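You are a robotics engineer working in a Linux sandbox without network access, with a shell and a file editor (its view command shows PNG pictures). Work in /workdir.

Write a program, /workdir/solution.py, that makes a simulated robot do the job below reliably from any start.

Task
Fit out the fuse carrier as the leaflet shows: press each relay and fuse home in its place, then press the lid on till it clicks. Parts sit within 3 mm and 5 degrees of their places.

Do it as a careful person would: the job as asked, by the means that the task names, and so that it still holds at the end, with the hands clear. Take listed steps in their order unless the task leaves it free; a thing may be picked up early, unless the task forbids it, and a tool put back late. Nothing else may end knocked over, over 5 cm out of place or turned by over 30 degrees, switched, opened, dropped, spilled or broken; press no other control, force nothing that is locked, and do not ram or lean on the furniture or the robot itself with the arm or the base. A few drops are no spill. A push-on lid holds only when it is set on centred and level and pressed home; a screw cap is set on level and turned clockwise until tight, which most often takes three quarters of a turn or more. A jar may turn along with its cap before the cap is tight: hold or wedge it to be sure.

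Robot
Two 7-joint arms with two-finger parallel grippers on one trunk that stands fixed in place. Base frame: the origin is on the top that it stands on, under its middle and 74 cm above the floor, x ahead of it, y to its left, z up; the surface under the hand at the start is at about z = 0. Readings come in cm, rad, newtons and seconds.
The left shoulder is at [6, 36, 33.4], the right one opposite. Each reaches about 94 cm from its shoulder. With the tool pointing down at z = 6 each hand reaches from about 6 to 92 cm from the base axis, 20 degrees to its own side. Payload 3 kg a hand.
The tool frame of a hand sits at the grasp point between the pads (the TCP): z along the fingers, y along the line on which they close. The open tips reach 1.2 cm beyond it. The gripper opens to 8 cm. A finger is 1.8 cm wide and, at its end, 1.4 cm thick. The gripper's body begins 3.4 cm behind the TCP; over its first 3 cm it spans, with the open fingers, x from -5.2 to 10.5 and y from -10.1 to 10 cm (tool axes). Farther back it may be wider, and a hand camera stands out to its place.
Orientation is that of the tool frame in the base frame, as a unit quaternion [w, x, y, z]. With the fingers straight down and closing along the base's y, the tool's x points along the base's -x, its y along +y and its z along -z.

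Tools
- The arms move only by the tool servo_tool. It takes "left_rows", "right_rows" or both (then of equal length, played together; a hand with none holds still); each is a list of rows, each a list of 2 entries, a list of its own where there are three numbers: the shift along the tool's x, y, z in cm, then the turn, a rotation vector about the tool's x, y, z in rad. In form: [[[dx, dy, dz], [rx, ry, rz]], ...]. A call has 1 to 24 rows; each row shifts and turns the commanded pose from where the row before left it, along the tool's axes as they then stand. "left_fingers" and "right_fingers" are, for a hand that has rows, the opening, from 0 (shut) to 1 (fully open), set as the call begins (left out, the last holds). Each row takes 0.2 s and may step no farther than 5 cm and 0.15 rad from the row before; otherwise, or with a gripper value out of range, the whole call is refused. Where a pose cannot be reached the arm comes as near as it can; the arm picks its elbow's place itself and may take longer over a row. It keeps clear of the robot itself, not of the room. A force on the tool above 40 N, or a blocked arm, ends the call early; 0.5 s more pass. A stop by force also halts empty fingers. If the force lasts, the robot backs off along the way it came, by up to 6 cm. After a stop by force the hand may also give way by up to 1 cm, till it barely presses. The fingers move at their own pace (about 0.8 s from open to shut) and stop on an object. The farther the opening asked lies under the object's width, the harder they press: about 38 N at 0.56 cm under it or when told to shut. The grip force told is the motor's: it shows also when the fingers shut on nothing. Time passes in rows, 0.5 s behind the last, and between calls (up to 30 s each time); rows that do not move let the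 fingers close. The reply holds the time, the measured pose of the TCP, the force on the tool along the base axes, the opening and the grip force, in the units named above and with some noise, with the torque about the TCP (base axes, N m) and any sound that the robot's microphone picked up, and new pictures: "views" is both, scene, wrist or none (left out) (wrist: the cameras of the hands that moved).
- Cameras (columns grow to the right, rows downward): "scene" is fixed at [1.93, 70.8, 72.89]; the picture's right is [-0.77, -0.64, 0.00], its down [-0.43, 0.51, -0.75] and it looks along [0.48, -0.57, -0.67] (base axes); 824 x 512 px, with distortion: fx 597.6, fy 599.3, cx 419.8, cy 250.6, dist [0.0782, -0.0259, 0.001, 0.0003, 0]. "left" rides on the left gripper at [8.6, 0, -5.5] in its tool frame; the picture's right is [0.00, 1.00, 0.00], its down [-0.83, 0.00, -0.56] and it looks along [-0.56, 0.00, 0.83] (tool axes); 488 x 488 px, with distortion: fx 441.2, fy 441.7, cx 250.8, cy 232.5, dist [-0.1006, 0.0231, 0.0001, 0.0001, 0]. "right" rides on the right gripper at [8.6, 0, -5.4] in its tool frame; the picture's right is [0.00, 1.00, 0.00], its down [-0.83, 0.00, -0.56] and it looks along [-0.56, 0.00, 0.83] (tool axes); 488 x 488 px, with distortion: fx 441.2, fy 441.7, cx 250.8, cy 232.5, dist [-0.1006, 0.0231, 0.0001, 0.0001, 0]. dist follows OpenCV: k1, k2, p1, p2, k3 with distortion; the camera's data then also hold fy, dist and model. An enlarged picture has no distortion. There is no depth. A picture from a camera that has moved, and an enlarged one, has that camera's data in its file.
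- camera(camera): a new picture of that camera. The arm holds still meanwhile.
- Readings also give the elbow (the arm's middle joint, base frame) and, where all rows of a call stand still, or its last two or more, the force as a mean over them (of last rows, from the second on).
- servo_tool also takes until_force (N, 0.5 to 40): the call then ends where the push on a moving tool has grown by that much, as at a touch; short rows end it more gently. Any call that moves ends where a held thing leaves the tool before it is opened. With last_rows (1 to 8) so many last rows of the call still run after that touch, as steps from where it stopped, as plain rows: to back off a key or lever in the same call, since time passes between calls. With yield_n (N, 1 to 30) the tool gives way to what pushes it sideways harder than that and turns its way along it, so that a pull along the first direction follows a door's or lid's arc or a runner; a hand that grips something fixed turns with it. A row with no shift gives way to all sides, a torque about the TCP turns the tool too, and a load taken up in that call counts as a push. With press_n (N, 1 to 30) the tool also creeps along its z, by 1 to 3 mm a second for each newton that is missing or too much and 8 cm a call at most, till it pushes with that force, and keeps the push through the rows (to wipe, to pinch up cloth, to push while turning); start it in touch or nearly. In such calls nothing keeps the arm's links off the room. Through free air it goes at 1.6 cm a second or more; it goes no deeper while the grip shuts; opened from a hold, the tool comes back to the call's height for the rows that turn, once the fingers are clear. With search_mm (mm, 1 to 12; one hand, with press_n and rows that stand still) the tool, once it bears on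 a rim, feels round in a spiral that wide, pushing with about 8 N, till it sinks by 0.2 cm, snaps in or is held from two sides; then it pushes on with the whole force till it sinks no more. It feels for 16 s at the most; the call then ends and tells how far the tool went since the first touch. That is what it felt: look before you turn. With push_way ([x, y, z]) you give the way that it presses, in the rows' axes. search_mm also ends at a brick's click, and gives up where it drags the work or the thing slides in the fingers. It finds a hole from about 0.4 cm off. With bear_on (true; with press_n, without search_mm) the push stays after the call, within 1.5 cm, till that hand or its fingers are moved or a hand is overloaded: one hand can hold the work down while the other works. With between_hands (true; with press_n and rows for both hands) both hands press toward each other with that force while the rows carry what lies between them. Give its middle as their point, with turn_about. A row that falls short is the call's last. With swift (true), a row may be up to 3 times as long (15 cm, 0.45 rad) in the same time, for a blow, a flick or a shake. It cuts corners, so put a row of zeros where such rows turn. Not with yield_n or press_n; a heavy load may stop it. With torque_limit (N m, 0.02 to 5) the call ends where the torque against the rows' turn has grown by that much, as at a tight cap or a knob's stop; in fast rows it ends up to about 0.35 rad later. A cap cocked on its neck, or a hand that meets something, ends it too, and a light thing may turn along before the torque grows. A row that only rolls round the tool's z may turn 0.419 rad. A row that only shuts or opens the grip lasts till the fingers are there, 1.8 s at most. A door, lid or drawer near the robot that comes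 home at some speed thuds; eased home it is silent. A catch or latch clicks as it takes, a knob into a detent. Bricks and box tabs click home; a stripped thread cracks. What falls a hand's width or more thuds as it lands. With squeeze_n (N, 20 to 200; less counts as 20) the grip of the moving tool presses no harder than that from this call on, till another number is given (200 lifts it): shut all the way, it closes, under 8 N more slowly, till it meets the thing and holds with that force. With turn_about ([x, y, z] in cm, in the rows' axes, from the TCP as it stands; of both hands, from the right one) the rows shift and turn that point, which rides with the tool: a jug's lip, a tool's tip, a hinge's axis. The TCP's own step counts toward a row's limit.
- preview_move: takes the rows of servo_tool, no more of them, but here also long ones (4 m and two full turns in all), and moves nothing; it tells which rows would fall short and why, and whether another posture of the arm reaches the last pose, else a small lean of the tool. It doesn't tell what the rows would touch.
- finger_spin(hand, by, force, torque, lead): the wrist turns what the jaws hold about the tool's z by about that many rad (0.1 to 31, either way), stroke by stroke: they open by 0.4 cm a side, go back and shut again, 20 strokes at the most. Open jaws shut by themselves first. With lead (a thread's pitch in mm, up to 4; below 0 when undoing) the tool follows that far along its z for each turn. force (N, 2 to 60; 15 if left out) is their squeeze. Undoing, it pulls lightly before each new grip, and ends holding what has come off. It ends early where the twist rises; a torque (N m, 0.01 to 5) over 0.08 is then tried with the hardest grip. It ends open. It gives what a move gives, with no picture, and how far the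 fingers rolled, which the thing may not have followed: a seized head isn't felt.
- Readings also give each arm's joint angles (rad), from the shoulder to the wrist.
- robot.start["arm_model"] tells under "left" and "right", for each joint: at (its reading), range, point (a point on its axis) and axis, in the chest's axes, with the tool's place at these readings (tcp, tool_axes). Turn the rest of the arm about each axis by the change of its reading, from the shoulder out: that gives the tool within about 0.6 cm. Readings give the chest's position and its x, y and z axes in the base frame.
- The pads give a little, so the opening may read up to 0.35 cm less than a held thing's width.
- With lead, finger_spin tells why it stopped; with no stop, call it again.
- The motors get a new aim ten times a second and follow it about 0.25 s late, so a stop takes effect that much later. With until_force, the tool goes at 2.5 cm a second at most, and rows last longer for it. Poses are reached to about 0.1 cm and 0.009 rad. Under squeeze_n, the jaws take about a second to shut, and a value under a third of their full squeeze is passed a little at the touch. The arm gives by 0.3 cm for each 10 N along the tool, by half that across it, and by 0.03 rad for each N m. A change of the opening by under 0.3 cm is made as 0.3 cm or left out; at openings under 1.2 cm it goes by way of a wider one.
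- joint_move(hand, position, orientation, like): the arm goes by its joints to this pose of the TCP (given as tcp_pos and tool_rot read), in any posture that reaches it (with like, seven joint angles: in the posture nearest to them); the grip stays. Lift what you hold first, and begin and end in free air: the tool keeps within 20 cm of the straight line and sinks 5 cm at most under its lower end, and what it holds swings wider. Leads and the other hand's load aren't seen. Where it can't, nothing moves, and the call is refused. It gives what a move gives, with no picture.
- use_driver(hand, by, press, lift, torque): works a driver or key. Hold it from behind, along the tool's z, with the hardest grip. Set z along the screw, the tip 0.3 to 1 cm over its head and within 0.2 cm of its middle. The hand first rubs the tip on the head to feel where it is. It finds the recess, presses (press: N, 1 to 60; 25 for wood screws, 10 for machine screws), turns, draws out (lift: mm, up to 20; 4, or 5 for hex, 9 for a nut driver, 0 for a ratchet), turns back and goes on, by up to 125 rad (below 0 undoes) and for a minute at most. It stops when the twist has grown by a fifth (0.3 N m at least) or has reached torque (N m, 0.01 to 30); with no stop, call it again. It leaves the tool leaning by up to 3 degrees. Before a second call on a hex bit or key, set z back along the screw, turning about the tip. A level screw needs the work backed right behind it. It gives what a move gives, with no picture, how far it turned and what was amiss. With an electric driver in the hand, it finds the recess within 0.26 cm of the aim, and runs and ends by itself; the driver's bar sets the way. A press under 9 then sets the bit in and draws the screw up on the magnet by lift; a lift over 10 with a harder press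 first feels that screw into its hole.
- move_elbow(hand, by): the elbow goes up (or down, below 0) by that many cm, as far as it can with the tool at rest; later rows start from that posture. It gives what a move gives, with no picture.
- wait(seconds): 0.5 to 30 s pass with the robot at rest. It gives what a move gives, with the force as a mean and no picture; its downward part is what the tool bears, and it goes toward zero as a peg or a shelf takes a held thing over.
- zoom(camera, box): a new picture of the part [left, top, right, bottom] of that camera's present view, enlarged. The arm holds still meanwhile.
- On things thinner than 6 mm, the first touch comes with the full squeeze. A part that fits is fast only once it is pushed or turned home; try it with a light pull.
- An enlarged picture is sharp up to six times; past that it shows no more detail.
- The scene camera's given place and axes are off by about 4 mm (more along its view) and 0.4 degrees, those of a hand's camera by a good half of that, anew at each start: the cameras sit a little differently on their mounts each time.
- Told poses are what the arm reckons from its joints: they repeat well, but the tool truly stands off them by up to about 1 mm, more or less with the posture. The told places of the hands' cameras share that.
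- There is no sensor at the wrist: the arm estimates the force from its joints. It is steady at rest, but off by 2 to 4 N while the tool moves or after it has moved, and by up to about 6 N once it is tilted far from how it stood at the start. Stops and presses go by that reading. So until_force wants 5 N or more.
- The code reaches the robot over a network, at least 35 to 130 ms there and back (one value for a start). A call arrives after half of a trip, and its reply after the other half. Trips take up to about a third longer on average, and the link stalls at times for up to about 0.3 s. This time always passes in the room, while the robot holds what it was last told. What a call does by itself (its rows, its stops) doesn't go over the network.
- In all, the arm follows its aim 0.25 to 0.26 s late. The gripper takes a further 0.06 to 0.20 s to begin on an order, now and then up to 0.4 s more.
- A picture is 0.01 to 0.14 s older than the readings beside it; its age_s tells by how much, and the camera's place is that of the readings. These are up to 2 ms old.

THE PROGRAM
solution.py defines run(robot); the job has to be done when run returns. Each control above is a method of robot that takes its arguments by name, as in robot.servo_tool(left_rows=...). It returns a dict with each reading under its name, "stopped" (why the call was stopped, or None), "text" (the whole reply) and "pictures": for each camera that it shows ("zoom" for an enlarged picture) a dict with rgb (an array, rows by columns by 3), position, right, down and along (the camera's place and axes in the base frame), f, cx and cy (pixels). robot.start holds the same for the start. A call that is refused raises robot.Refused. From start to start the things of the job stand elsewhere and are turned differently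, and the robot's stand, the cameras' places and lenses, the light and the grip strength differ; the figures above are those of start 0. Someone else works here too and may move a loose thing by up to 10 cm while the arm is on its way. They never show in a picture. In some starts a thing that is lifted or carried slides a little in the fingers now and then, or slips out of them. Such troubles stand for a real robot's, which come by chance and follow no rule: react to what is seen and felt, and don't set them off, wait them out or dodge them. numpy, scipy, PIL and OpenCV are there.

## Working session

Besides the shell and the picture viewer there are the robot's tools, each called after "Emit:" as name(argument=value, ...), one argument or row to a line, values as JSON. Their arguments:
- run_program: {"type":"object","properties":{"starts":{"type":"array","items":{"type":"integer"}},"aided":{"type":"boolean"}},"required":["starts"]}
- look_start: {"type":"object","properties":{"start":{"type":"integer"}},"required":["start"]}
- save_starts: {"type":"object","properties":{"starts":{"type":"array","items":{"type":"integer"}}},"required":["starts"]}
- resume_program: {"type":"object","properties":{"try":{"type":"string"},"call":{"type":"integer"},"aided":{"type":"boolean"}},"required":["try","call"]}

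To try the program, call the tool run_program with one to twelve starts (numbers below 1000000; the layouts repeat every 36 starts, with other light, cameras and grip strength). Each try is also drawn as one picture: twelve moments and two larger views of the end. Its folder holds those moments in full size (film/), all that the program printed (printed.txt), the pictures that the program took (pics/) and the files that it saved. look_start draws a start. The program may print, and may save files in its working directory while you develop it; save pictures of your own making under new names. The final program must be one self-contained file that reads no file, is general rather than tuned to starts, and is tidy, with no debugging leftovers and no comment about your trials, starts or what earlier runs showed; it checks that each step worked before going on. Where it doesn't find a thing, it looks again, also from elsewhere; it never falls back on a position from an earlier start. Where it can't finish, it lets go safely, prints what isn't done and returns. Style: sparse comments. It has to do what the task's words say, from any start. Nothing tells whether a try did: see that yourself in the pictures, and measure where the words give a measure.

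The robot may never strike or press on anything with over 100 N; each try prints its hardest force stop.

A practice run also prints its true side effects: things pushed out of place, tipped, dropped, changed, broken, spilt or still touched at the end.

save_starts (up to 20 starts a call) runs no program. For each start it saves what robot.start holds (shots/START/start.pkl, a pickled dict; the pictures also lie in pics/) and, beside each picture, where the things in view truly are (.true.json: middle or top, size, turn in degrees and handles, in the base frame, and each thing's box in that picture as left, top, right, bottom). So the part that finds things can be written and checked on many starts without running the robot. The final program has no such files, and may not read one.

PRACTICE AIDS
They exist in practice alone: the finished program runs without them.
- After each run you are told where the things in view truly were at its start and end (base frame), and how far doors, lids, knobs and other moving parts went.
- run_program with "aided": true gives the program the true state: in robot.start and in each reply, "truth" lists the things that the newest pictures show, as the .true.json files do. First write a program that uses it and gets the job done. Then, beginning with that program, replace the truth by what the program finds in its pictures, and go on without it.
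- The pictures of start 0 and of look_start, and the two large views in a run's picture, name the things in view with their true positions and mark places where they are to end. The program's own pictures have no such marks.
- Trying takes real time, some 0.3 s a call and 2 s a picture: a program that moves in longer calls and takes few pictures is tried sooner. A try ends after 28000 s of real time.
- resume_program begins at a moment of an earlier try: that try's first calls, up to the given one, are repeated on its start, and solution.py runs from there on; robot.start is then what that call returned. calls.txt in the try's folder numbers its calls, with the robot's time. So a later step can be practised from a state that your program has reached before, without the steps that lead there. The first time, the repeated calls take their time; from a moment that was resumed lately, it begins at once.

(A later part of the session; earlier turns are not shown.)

```bash
cd /workdir; ls; wc -l src/*; cat mk.sh; cat src/a_math.py src/b_kin.py
```

```text
__pycache__
dev
lg.sh
mk.sh
pics
res.sh
runs
shots
solution.py
src
start0
tmp
    92 src/a_math.py
   149 src/b_kin.py
   278 src/c_rig.py
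   268 src/d_vision.py
   205 src/e_parts.py
   129 src/f_fixed.py
    56 src/g_grips.py
   175 src/h_scout.py
   233 src/i_plan.py
   480 src/j_job.py
  2065 total
#!/bin/sh
# ./mk.sh        debug build;  ./mk.sh final;  ./mk.sh tN  (debug build + dev/tN.py)
cd /workdir
F="src/a_*.py src/b_*.py src/d_*.py src/e_*.py src/f_*.py src/g_*.py src/c_*.py src/h_*.py src/i_*.py src/j_*.py"
if [ "$1" = final ]; then cat $F | grep -v '#DBG$' > solution.py
elif [ -n "$1" ]; then cat $F dev/dbg.py dev/$1.py > solution.py
else cat $F dev/dbg.py > solution.py; fi
python -m py_compile solution.py && wc -l solution.py
"""Fits out the fuse carrier: three relays, three fuses, then the lid. Lengths are in cm."""
import collections
import heapq
import itertools

import cv2
import numpy as np
from scipy.optimize import least_squares
from scipy.sparse.csgraph import dijkstra
from scipy.spatial.transform import Rotation

X, Y, Z = np.eye(3)
BASE = np.eye(4)
HANDS = ('left', 'right')
OTHER = {'left': 'right', 'right': 'left'}
SIDE = {'left': 1.0, 'right': -1.0}


class Setback(Exception):
    """A step did not work out and may be tried again."""


class DeadEnd(Exception):
    """The job cannot be finished."""


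# ---------------------------------------------------------------- poses

def unit(v):
    v = np.asarray(v, float)
    return v / np.linalg.norm(v, axis=-1, keepdims=True)


def largest(v):
    """The largest of the three coordinates; faster than a reduction."""
    return np.maximum(np.maximum(v[..., 0], v[..., 1]), v[..., 2])


def pose(p=(0, 0, 0), R=np.eye(3)):
    T = np.eye(4)
    T[:3, :3], T[:3, 3] = R, p
    return T


def shift(x=0.0, y=0.0, z=0.0):
    return pose((x, y, z))


def turn(axis, degrees):
    return pose(R=Rotation.from_rotvec(np.radians(degrees) * np.asarray(axis, float)).as_matrix())


def inv(T):
    return pose(-T[:3, :3].T @ T[:3, 3], T[:3, :3].T)


def apply(T, points):
    return np.asarray(points, float) @ T[:3, :3].T + T[:3, 3]


def moved(poses, points):
    """The points as each of the poses places them."""
    return np.asarray(points, float) @ poses[:, :3, :3].swapaxes(1, 2) + poses[:, None, :3, 3]


def rotvec(T):
    return Rotation.from_matrix(T[..., :3, :3]).as_rotvec()


def nudged(T, d):
    """T shifted by d[:3] and turned by d[3:] along its own axes."""
    return T @ pose(d[:3], cv2.Rodrigues(np.asarray(d[3:6], float))[0])


def gap_between(A, B):
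    """Distance in cm and angle in degrees between two poses."""
    D = inv(A) @ B
    return np.linalg.norm(D[:3, 3]), np.degrees(np.linalg.norm(rotvec(D)))


def heading(v):
    return np.degrees(np.arctan2(v[1], v[0]))


def flat(x, y, yaw=0.0, z=0.0):
    return shift(x, y, z) @ turn(Z, yaw)


def hand_down(p, yaw=0.0, pitch=0.0):
    """Fingers down; at yaw 0 the camera is on the robot's side, and a positive pitch raises it."""
    return pose(p) @ turn(Z, yaw) @ turn(Y, 180 + pitch)


# ---------------------------------------------------------------- arm kinematics

UPPER_ARM = np.array([8.25, 0, 31.6])
FOREARM = np.array([-8.25, 0, 38.4])
WRIST_TO_TCP = np.array([-8.8, 0, 20.7])
TIP = 1.21


def about(axis, angles):
    """Rotation matrices about the y or the z axis."""
    R = np.zeros(np.shape(angles) + (3, 3))
    i, j, k = (2, 0, 1) if axis == 'y' else (0, 1, 2)
    R[..., i, i] = R[..., j, j] = np.cos(angles)
    R[..., j, i] = np.sin(angles)
    R[..., i, j] = -R[..., j, i]
    R[..., k, k] = 1
    return R


def hand_balls(gap):
    """The gripper as balls (x, y, z, radius with allowance) in its tool frame."""
    finger = [(0, 1.21), (0.7, 1.21), (1.4, 1.21), (1.4, 0.5), (0, 0.4), (1.4, -0.3), (1.9, -1.3), (2.4, -2.3)]
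    balls = [(x, s * (gap / 2 + y), z, 0.0) for s in (-1, 1) for y, z in finger for x in (-0.9, -0.3, 0.3, 0.9)]
    balls += [(x, y, -4.2, 1.1) for x in (-1.3, 1.3) for y in np.linspace(-9.3, 9.3, 13)]
    balls += [(0, y, z, 2.7) for y in np.linspace(-7.9, 7.9, 7) for z in (-6.2, -8.4)]
    balls += [(-4.4, y, z, 1.3) for y in (-0.6, 0.6) for z in (-5.4, -7.4)]
    balls += [(8.7, y, -5.4, 2.1) for y in (-0.4, 0.4)] + [(6.2, 0, -7.5, 1.3), (4.2, 0, -9, 1.3)]
    balls += [(0, y, -11.5, 2.7) for y in (-6.5, 6.5)] + [(0, 0, z, 5.2) for z in (-13, -17, -21, -24)]
    return np.array(balls, float)


class Chain:
    """Closed-form kinematics of one arm, for many postures at once."""

    def __init__(self, start, hand):
        model = start['arm_model'][hand]
        self.shoulder = np.add(model['point'][0], start['chest position'])
        self.low, self.high = np.array(model['range'], float).T
        self.sign = np.where(np.arange(7) % 2, 1.0, np.sign(model['axis'][0][2]))

    def links(self, q):
        """The rotation of each link, the elbow, the wrist and the tool pose."""
        angles = np.asarray(q, float).reshape(-1, 7) * self.sign
        R = list(itertools.accumulate((about('zy'[i % 2], angles[:, i]) for i in range(7)), np.matmul))
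        elbow = self.shoulder + R[2] @ UPPER_ARM
        wrist = elbow + R[3] @ FOREARM
        T = np.tile(np.eye(4), (len(angles), 1, 1))
        T[:, :3, :3], T[:, :3, 3] = R[6], wrist + R[5] @ WRIST_TO_TCP
        return R, elbow, wrist, T

    def tool(self, q):
        return self.links(q)[3]

    def balls(self, q, hand):
        """Centres and radii of balls that cover the arm and, as given in the tool frame, its hand."""
        R, elbow, wrist, T = self.links(q)
        sets = [(R[2], self.shoulder[None], [(0, 0, 23, 7), (8.25, 5, 31.6, 7), (8.25, -5, 31.6, 7)]),
                (R[4], wrist, [(0, 0, -30, 7), (0, 0, -23, 7), (0, 5.5, -16, 5), (0, -5.5, -16, 5),
                               (0, 7.5, -8, 5), (0, -7.5, -8, 5), (0, 7.5, 0, 6), (0, -7.5, 0, 6)]),
                (R[5], wrist, [(0, 0, 0, 6.5), (-4.4, 0, 0, 6)]),
                (R[6], T[:, :3, 3], hand)]
        centres = [np.asarray(b)[:, :3] @ turned.swapaxes(1, 2) + origin[:, None] for turned, origin, b in sets]
        return np.concatenate(centres, 1), np.concatenate([np.asarray(b)[:, 3] for _, _, b in sets])

    def strain(self, q):
        """Small for postures that are far from the joints' ends and keep the elbow up."""
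        u = (2 * q - self.low - self.high) / (self.high - self.low)
        return (u ** 8 * [1, 1, 1, 0.7, 1.5, 1, 1]).sum(-1) + q ** 2 @ [0.03, 0, 0.2, 0, 0.12, 0, 0]

    def postures(self, T, spare=0.07):
        """All postures that reach the tool pose T, on a fine grid of the last joint."""
        q7 = np.arange(self.low[6] + spare, self.high[6] - spare, 0.02) * self.sign[6]
        R6 = T[:3, :3] @ about('z', -q7)
        v6 = np.einsum('nji,nj->ni', R6, self.shoulder - T[:3, 3] + R6 @ WRIST_TO_TCP)
        a, b = np.linalg.norm(UPPER_ARM), np.linalg.norm(FOREARM)
        found = []
        with np.errstate(invalid='ignore'):
            q4 = (np.arccos(((v6 ** 2).sum(1) - a * a - b * b) / (2 * a * b))
                  + np.arcsin(UPPER_ARM[0] / a) - np.arcsin(FOREARM[0] / b))
            v4 = -(about('y', -q4) @ UPPER_ARM + FOREARM)
            swing = np.arccos(v4[:, 2] / np.hypot(v6[:, 0], v6[:, 2]))
            for q6 in (side * swing - np.arctan2(v6[:, 0], v6[:, 2]) for side in (1, -1)):
                u = np.einsum('nij,nj->ni', about('y', q6), v6) * np.sign(v4[:, :1])
                q5 = -np.arctan2(u[:, 1], u[:, 0])
                R3 = R6 @ about('y', -q6) @ about('z', -q5) @ about('y', -q4)
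                for s in (1, -1):
                    q1 = np.arctan2(s * R3[:, 1, 2], s * R3[:, 0, 2])
                    q3 = np.arctan2(s * R3[:, 2, 1], -s * R3[:, 2, 0])
                    found.append(np.c_[q1, s * np.arccos(R3[:, 2, 2]), q3, q4, q5, q6, q7])
            q = (np.concatenate(found) * self.sign - self.low) % (2 * np.pi) + self.low
            return q[((q > self.low + spare) & (q < self.high - spare)).all(1)]

    def follow(self, poses, q):
        """Postures that lead on from q through the poses, or None where the arm would have to flip."""
        track = []
        for T in poses:
            options = self.postures(T, 0.05)
            if not len(options):
                return None
            jump = np.abs(options - q) @ [0.4, 1, 0.4, 1, 0.7, 1, 0.7]
            best = np.argmin(jump + 0.3 * self.strain(options))
            if jump[best] > 1.0:
                return None
            q = options[best]
            track.append(q)
        return np.array(track)


# ---------------------------------------------------------------- obstacles

def block(T, low, high, radius=0.0):
    """A box between two corners in the frame T, grown by a radius."""
    low, high = np.asarray(low, float), np.asarray(high, float)
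    return inv(T @ pose((low + high) / 2)), np.abs(high - low) / 2, radius


def hand_solids(T, gap):
    """The gripper as boxes: finger ends, finger stems, body, the box on its back, camera, stalk and wrist."""
    half = gap / 2
    return ([block(T, (-0.9, s * half, -0.55), (0.9, s * (half + 1.4), 1.21)) for s in (-1, 1)]
            + [block(T, (-1.05, s * (half + 0.75), -3.4), (1.05, s * (half + 2.4), -0.55)) for s in (-1, 1)]
            + [block(T, (-1.6, -9.3, -12), (1.6, 9.3, -4.3), 0.9), block(T, (-5.2, -1.4, -8.2), (0, 1.4, -4.6)),
               block(T, (7.2, -1.7, -7.0), (10.2, 1.7, -3.7), 0.3), block(T, (0, -0.8, -9.8), (7.5, 0.8, -6.3)),
               block(T, (0, 0, -24), (0, 0, -13), 5.2)])


def distance(points, solid):
    T, half, radius = solid
    d = np.abs(apply(T, points)) - half
    return np.sqrt(np.maximum(d, 0) ** 2 @ np.ones(3)) + np.minimum(largest(d), 0) - radius


def clearance(centres, radii, solids):
    """The least gap between each set of balls and the solids; gaps over 5 cm count as 5."""
    gaps = np.full(len(centres), 5.0)
    middle = centres.mean(0)
    reach = np.linalg.norm(centres - middle, axis=2).max(0) + radii + 5
    for solid in solids:
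        near = distance(middle, solid) < reach
        if near.any():
            gaps = np.minimum(gaps, (distance(centres[:, near], solid) - radii[near]).min(1))
    return gaps


def hand_clearance(poses, balls, solids):
    poses = np.asarray(poses)
    return clearance(moved(poses.reshape(-1, 4, 4), balls[:, :3]), balls[:, 3], solids).reshape(poses.shape[:-2])
```

```bash
cd /workdir; cat src/g_grips.py src/c_rig.py
```

```text
# ---------------------------------------------------------------- grips

PAD = np.array([(x, 0, z) for x in np.linspace(-0.8, 0.8, 9) for z in np.linspace(-0.45, 1.15, 9)])
Grip = collections.namedtuple('Grip', 'cost pose width opening')


def pad_area(part, grips, axis):
    """For tool poses in the part's frame, the smaller of the areas on which the two pads meet its body."""
    areas = []
    for side in (-1, 1):
        off = np.abs(moved(grips, PAD + side * part.half[axis] * Y) - Z * part.height / 2)
        areas.append((ramp(off[..., 1 - axis] - part.half[1 - axis], 0.05, -0.15)
                      * ramp(off[..., 2] - part.height / 2, 0.05, -0.15)).sum(1) * 0.04)
    return np.minimum(*areas)


def pick_grips(part):
    """Ways to take the loose part: costs, tool poses in its frame, widths and openings, as arrays."""
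    T, found = part.pose, []
    heights = apply(T, part.corners)[:, 2]
    levels = np.arange(heights.min() + 0.2, heights.max() - 0.3, 0.33)
    angles = np.array(list(itertools.product((-20, -15, -10, -5, 0, 10, 20, 30, 40, 50), (0, -8, 8, -17, 17), (0, -12, 12))))
    turns = np.array([turn(Y, pitch) @ turn(X, lean) @ turn(Z, skew) @ shift(z=-0.8) for pitch, lean, skew in angles])
    for axis, side in itertools.product(np.flatnonzero(np.abs(T[2, :2]) < 0.7), (1, -1)):
        close, width = side * BASE[axis, :3], 2 * part.half[axis]
        down = min((s * way for way in (BASE[1 - axis, :3], Z) for s in (1, -1)), key=lambda way: T[2, :3] @ way)
        square = pose(part.middle, np.c_[np.cross(close, down), close, down])
        for along, level in itertools.product((0, -0.35, 0.35, -0.7, 0.7, -1.05, 1.05), levels):
            poses = square @ shift(along) @ turns
            lowest = moved(T @ poses, hand_balls(width + 1)[:64, :3])[..., 2].min(1)
            poses[:, :3, 3] += (level - lowest)[:, None] * T[2, :3]
            area = pad_area(part, poses, axis)
            cost = (1.2 / (area + 0.01) + np.abs(angles) @ [0.012, 0.07, 0.06] + 0.2 * abs(along)
                    + 0.4 * (level < 0.3) + 3 * np.maximum(poses[:, :3, 2] @ T[2, :3] + 0.75, 0))
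            found += [(cost[area > 0.3] + extra, poses[area > 0.3], np.tile((width, width + spare), ((area > 0.3).sum(), 1)))
                      for spare, extra in ((1.6, 0), (1.0, 0.4), (0.6, 1.2))]
    return [np.concatenate(column) for column in zip(*found)]


def seat_grips(part):
    """Ways to hold the part from above for pressing it in, the best first."""
    grips = []
    for yaw, height, pitch, along in itertools.product((0, 90, 180, 270), (-0.4, -0.1, 0.2), (0, -12, 12, -24, 24), (0, -0.4, 0.4)):
        axis = int(yaw % 180 == 0)
        T = hand_down((0, 0, part.height + height - 0.8), yaw, pitch) @ shift(along, 0, -0.8)
        cost = 2.5 / (pad_area(part, T[None], axis)[0] + 0.01) + 0.06 * abs(pitch) + abs(along)
        grips += [Grip(cost + extra, T, 2 * part.half[axis], 2 * part.half[axis] + spare) for spare, extra in ((1.3, 0), (0.8, 0.3))]
    return sorted(grips, key=lambda grip: grip.cost)


def hands_apart(giver, giver_gap, takers, taker_gap):
    """The least gap between the giving hand and each taking hand that comes in along its own axis."""
    poses = np.asarray(takers)[:, None] @ np.array([shift(z=-d) for d in (0, 0.8, 1.6, 3)])
    balls, solids = hand_balls(taker_gap), hand_solids(giver, giver_gap)
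    return hand_clearance(poses, balls, solids).min(1)

# ---------------------------------------------------------------- the robot

TABLE = block(BASE, (-200, -200, -50), (200, 200, 0))
WALL = block(BASE, (67, -200, 0), (200, 200, 200))
POST = [block(BASE, (0, 0, 0), (0, 0, 5), 4.8),
        block(BASE, (-8, -2.4, 9.0), (7.1, 2.4, 10.8)),
        block(shift(-0.3, 0, 10) @ turn(Y, -6.6), (-2.2, -1.5, 0), (2.2, 1.5, 90))]
STILL = [[0.0, 0.0, 0.0], [0.0, 0.0, 0.0]]
FULL_GAP = 8.0


def reading_pose(state, hand):
    w, x, y, z = state[hand + '_tool_rot']
    return pose(state[hand + '_tcp_pos'], Rotation.from_quat([x, y, z, w]).as_matrix())


def steps_between(A, B, step, angle=0.14):
    """Poses along the straight way from A to B, B being the last."""
    D = inv(A) @ B
    d = np.r_[D[:3, 3], rotvec(D)]
    n = max(1, int(np.ceil(max(np.linalg.norm(d[:3]) / step, np.linalg.norm(d[3:]) / angle))))
    return [nudged(A, d * (i + 1) / n) for i in range(n)]


class Rig:
    """The two arms: readings, straight moves, and joint moves that keep clear of all known things."""

    def __init__(self, robot):
        self.robot = robot
        self.state = dict(robot.start)
        self.chain = {hand: Chain(robot.start, hand) for hand in HANDS}
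        self.load = {hand: np.zeros((0, 4)) for hand in HANDS}
        self.things = {}
        self.clutter = 28.0
        self.lens = robot.start['pictures']
        self.camera = {hand: inv(self.tool(hand)) @ camera_pose(self.lens[hand]) for hand in HANDS}
        self.mount = {hand: BASE for hand in HANDS}
        self.tints = {hand: [] for hand in HANDS}
        self.fixtures = [TABLE, WALL] + POST + [solid for hand in HANDS for solid in self.stand(hand)]

    def stand(self, hand, spare=0.0):
        """The part of an arm that stays in place: column, foot, plate, housing and shoulder."""
        shoulder = pose(self.chain[hand].shoulder)
        foot = shift(*shoulder[:2, 3])
        return [block(foot, 0 * Z, 30 * Z, 7.5 + spare), block(foot, 0 * Z, 6 * Z, 9 + spare),
                block(foot, (-16, -9.5, 0), (1, 9.5, 1.6)), block(foot, (-14, -7.5, 0), (0, 7.5, 13), spare),
                block(shoulder, 0 * Z, 0 * Z, 11 + spare)]

    def call(self, name, **arguments):
        try:
            reply = getattr(self.robot, name)(**arguments)
        except self.robot.Refused as refusal:
            print('   REFUSED', name, refusal, np.array(arguments.get('like', 0)))  #DBG
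            raise Setback(f'{name} was refused: {refusal}')
        self.state.update(reply)
        trace(self, name, arguments, reply)  #DBG
        return reply

    def tool(self, hand):
        return reading_pose(self.state, hand)

    def joints(self, hand):
        return np.array(self.state[hand + '_joint angles'], float)

    def gap(self, hand):
        return self.state[hand + '_finger_gap']

    def force(self, hand):
        return np.array(self.state[hand + '_force'], float)

    def hand(self, hand):
        return np.r_[hand_balls(self.gap(hand)), self.load[hand]]

    def scenery(self, skip=()):
        return self.fixtures + [solid for name, solids in self.things.items() if name not in skip for solid in solids]

    def arm_solids(self, hand, q):
        centres, radii = self.chain[hand].balls(q, np.zeros((0, 4)))
        return (hand_solids(self.chain[hand].tool(q)[0], self.gap(hand))
                + [block(pose(centre), 0 * Z, 0 * Z, radius) for centre, radius in zip(centres[0], radii)])

    def solids(self, hand, skip=()):
        return self.scenery(skip) + self.arm_solids(OTHER[hand], self.joints(OTHER[hand]))

    def look(self, hand, point=None, half=3.3, skip=()):
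        """A view from the hand's camera: all it sees, or half cm to each side of the point."""
        lens = self.lens[hand]
        size = len(lens['rgb'])
        centre, reach = np.full(2, size / 2), size / 2
        if point is not None:
            local = apply(inv(self.tool(hand) @ self.camera[hand]), point)
            ray = local[:2] / max(local[2], 1)
            reach = np.clip(lens['f'] * half / max(local[2], 1), size / 12, size / 2)
            centre = np.clip(ray * (1 + lens['dist'][0] * min(ray @ ray, 1)) * lens['f'] + [lens['cx'], lens['cy']], reach, size - reach)
        picture = self.call('zoom', camera=hand, box=[int(v) for v in (*(centre - reach), *(centre + reach))])['pictures']['zoom']
        tint = white_balance(picture['rgb']) if point is None and len(self.tints[hand]) < 4 else None
        self.tints[hand] += [] if tint is None else [tint]
        view = View(picture, self.mount[hand], np.mean(self.tints[hand] or [1.0], 0))
        solids = hand_solids(self.tool(hand), self.gap(hand))[:4] + self.solids(hand, skip)[1:]
        view.screens = [solid for solid in solids if view.covers(solid)]
        seen(self, hand, picture, view)  #DBG
        return view

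    def rows(self, hand, goal, step):
        poses = [self.tool(hand)]
        poses += steps_between(poses[0], goal, step)
        return [[D[:3, 3].tolist(), rotvec(D).tolist()] for D in (inv(a) @ b for a, b in zip(poses, poses[1:]))]

    def can_reach(self, hand, goal):
        return 'fall short' not in self.call('preview_move', **{hand + '_rows': self.rows(hand, goal, 1.5)[:24]})['text']

    def can_take(self, hand, goal):
        """Whether the robot knows of any posture for that tool pose."""
        D = inv(self.tool(hand)) @ goal
        rows = [[D[:3, 3].tolist(), rotvec(D).tolist()]]
        return 'no clear posture' not in self.call('preview_move', **{hand + '_rows': rows})['text']

    def line(self, hand, goal, step=3.5, gap=None, **options):
        """Straight move of the tool; returns why it stopped early, or None."""
        rows = self.rows(hand, goal, step)
        if gap is not None:
            options[hand + '_fingers'] = gap / FULL_GAP
        for first in range(0, len(rows), 24):
            stopped = self.call('servo_tool', **{hand + '_rows': rows[first:first + 24]}, **options)['stopped']
            if stopped:
                return stopped
        return None

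    def glide(self, hand, goal, **options):
        """A straight move that has to arrive; rows count from the commanded pose, which a push leaves too deep."""
        for _ in range(3):
            stopped = self.line(hand, goal, **options)
            miss, angle = gap_between(self.tool(hand), goal)
            if miss < 0.3 or (stopped and 'left the tool' not in stopped):
                break
        if miss > 0.6 or angle > 4:
            raise Setback(f'the {hand} hand fell short by {miss:.1f} cm ({stopped})')

    def fingers(self, hand, gap, **options):
        self.call('servo_tool', **{hand + '_rows': [STILL], hand + '_fingers': gap / FULL_GAP}, **options)
        return self.gap(hand)

    def creep(self, hand, goal):
        """A slow move to the goal that also takes up what the joints' friction leaves over."""
        self.glide(hand, goal, step=1.5)
        for _ in range(2):
            self.call('wait', seconds=0.5)
            miss = inv(self.tool(hand)) @ goal
            if np.linalg.norm(miss[:3, 3]) < 0.07:
                break
            self.line(hand, nudged(self.tool(hand), 0.5 * np.r_[miss[:3, 3], rotvec(miss)]))

    def press(self, hand, newtons, rows, **options):
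        """Pushes straight down; returns the reply's text."""
        down = (-self.tool(hand)[2, :3]).tolist()
        return self.call('servo_tool', **{hand + '_rows': [STILL] * rows}, press_n=newtons, push_way=down, **options)['text']

    def options(self, hand, goal, onward=(), solids=None, balls=None, count=8):
        """Clear postures for the goal, best first, from which the tool can go on through further poses."""
        chain = self.chain[hand]
        solids = self.solids(hand) if solids is None else solids
        balls = self.hand(hand) if balls is None else balls
        large, bulk = balls[balls[:, 3] > 4], balls[balls[:, 3] > 1]
        q = chain.postures(goal)
        cost = chain.strain(q) + (0.35 if len(self.load[hand]) else 0.12) * np.abs(q - self.joints(hand)).max(1)
        for _ in range(count):
            if not np.isfinite(cost).any():
                return
            best, least = q[cost.argmin()], cost.min()
            cost[np.abs(q - best).max(1) < 0.5] = np.inf
            if clearance(*chain.balls(best, balls), solids)[0] < 0.7:
                continue
            track = chain.follow(onward, best) if len(onward) else best[None]
            if track is not None and clearance(*chain.balls(track, large), solids).min() > 0.7:
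                centres, radii = chain.balls(np.r_[[best], track], bulk)
                gap = min(clearance(centres, radii, self.stand(OTHER[hand])).min(),
                          clearance(centres[:, -len(bulk):], bulk[:, 3], self.stand(hand)).min() + 0.5)
                yield best, max(least, chain.strain(track).max()) + np.interp(gap, (0.7, 1.5, 2.0, 3.2), (9, 5, 1.2, 0))

    def waypoints(self, hand, start, end):
        """Postures that may serve on the way between two others."""
        chain, nodes = self.chain[hand], []
        poses = chain.tool([start, end])
        for q, T, other in zip((start, end), poses, poses[::-1]):
            for way, length in itertools.product((Z, -T[:3, 2], unit((30, 0, 45) - T[:3, 3])), (6, 14, 26)):
                track = chain.follow(steps_between(T, pose(way * length) @ T, 4), q)
                nodes += [] if track is None else [track[-1]]
            for height in (4, 9):
                for goal in steps_between(shift(z=height) @ T, shift(z=height) @ other, 15, 0.8):
                    postures = chain.postures(goal)
                    nodes += list(postures[np.argsort(np.abs(postures - q).sum(1) + chain.strain(postures))[:1]])
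        for q1, q2, q7 in itertools.product((-0.7, 0.1, 0.9), (-0.9, -0.4), (start[6], end[6])):
            nodes.append([q1, q2, 0, 1.6 - q2 * 1.2, 0, 1.3, q7])
        rng = np.random.default_rng(0)
        scattered = start + rng.random((40, 7)) * (end - start) + rng.normal(0, 0.3, (40, 7)) - [0, 0.25, 0, 0, 0, 0, 0]
        return np.clip(np.r_[nodes, scattered], chain.low + 0.1, chain.high - 0.1)

    def route(self, hand, end):
        """Postures through which joint moves lead clear of everything to the end posture, or None. A load is carried low."""
        chain, balls = self.chain[hand], self.hand(hand)
        solids = self.solids(hand) + self.stand(OTHER[hand], 1.5)
        start = self.joints(hand)
        ceiling = chain.tool([start, end])[:, 2, 3].max() + 5 if len(self.load[hand]) else np.inf

        def gaps(q):
            centres, radii = chain.balls(q, balls)
            return np.c_[clearance(centres, radii, solids), (centres[..., 2] - radii).min(1) - self.clutter]

        def is_clear(a, b):
            along = gaps(np.linspace(a, b, 3 + int(np.abs(b - a).max() / 0.04)))
            return (along.min(0) > np.minimum(np.minimum(along[0], along[-1]) - 0.3, 2.0)).all()

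        def overshoot(a, b):
            q = np.linspace(a, b, 5)
            return np.maximum(chain.tool(q)[:, 2, 3].reshape(q.shape[:-1]).max(0) - ceiling, 0)

        if overshoot(start, end) < 3 and is_clear(start, end):
            return [end]
        nodes = self.waypoints(hand, start, end)
        nodes = np.r_[[start, end], nodes[gaps(nodes).min(1) > 2.5]]
        length, checked = np.abs(nodes[:, None] - nodes).max(2) + 0.5 + 0.15 * overshoot(nodes[:, None], nodes[None]), set()
        for _ in range(150):
            before = dijkstra(length, indices=0, return_predecessors=True)[1]
            if before[1] < 0:
                break
            way = [1]
            while way[0]:
                way.insert(0, before[way[0]])
            for edge in zip(way, way[1:]):
                if edge not in checked and not is_clear(*nodes[list(edge)]):
                    length[edge] = np.inf
                    break
                checked.add(edge)
            else:
                return list(nodes[way[1:]])
        return None

    def swing(self, hand, q):
        """A joint move, in halves where the tool would stray too far or the robot finds no way for a single one."""
        start = self.joints(hand)
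        poses = self.chain[hand].tool(np.linspace(start, q, 13))
        p = poses[:, :3, 3]
        if np.linalg.norm(p - np.linspace(p[0], p[-1], 13), axis=1).max() < 15 and p[:, 2].min() > min(p[[0, -1], 2]) - 3.5:
            x, y, z, w = Rotation.from_matrix(poses[-1, :3, :3]).as_quat().tolist()
            try:
                reply = self.call('joint_move', hand=hand, position=p[-1].tolist(), orientation=[w, x, y, z], like=q.tolist())
            except Setback:
                if np.abs(q - start).max() < 0.4:
                    if not self.can_reach(hand, poses[-1]):
                        raise
                    return self.glide(hand, poses[-1], until_force=15)
            else:
                if reply['stopped'] or gap_between(self.tool(hand), poses[-1])[0] > 1.5:
                    raise Setback(f'the {hand} arm did not arrive ({reply["stopped"]})')
                if np.abs(self.joints(hand) - q).max() > 1.0:
                    raise Setback(f'the {hand} arm took another posture')
                return None
        self.swing(hand, (start + q) / 2)
        return self.swing(hand, q)

    def travel(self, hand, goal, onward=(), skip=(), like=None):
        """Brings the tool to the goal by a clear way, in the given posture or the best one."""
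        why, tries = 'no clear way', 0
        if not all(self.can_take(hand, T) for T in [goal, *onward[-1:]]):
            raise Setback(f'the {hand} arm has no posture for that place')
        for q, _ in self.options(hand, goal, onward, self.solids(hand, skip)) if like is None else [(like, 0)]:
            try:
                way = self.route(hand, q)
                for via in way or ():
                    self.swing(hand, via)
                if way:
                    return
            except Setback as setback:
                why, tries = setback, tries + 1
                if self.state['stopped'] or tries > 2:
                    break
        raise Setback(f'the {hand} arm could not travel: {why}')
```

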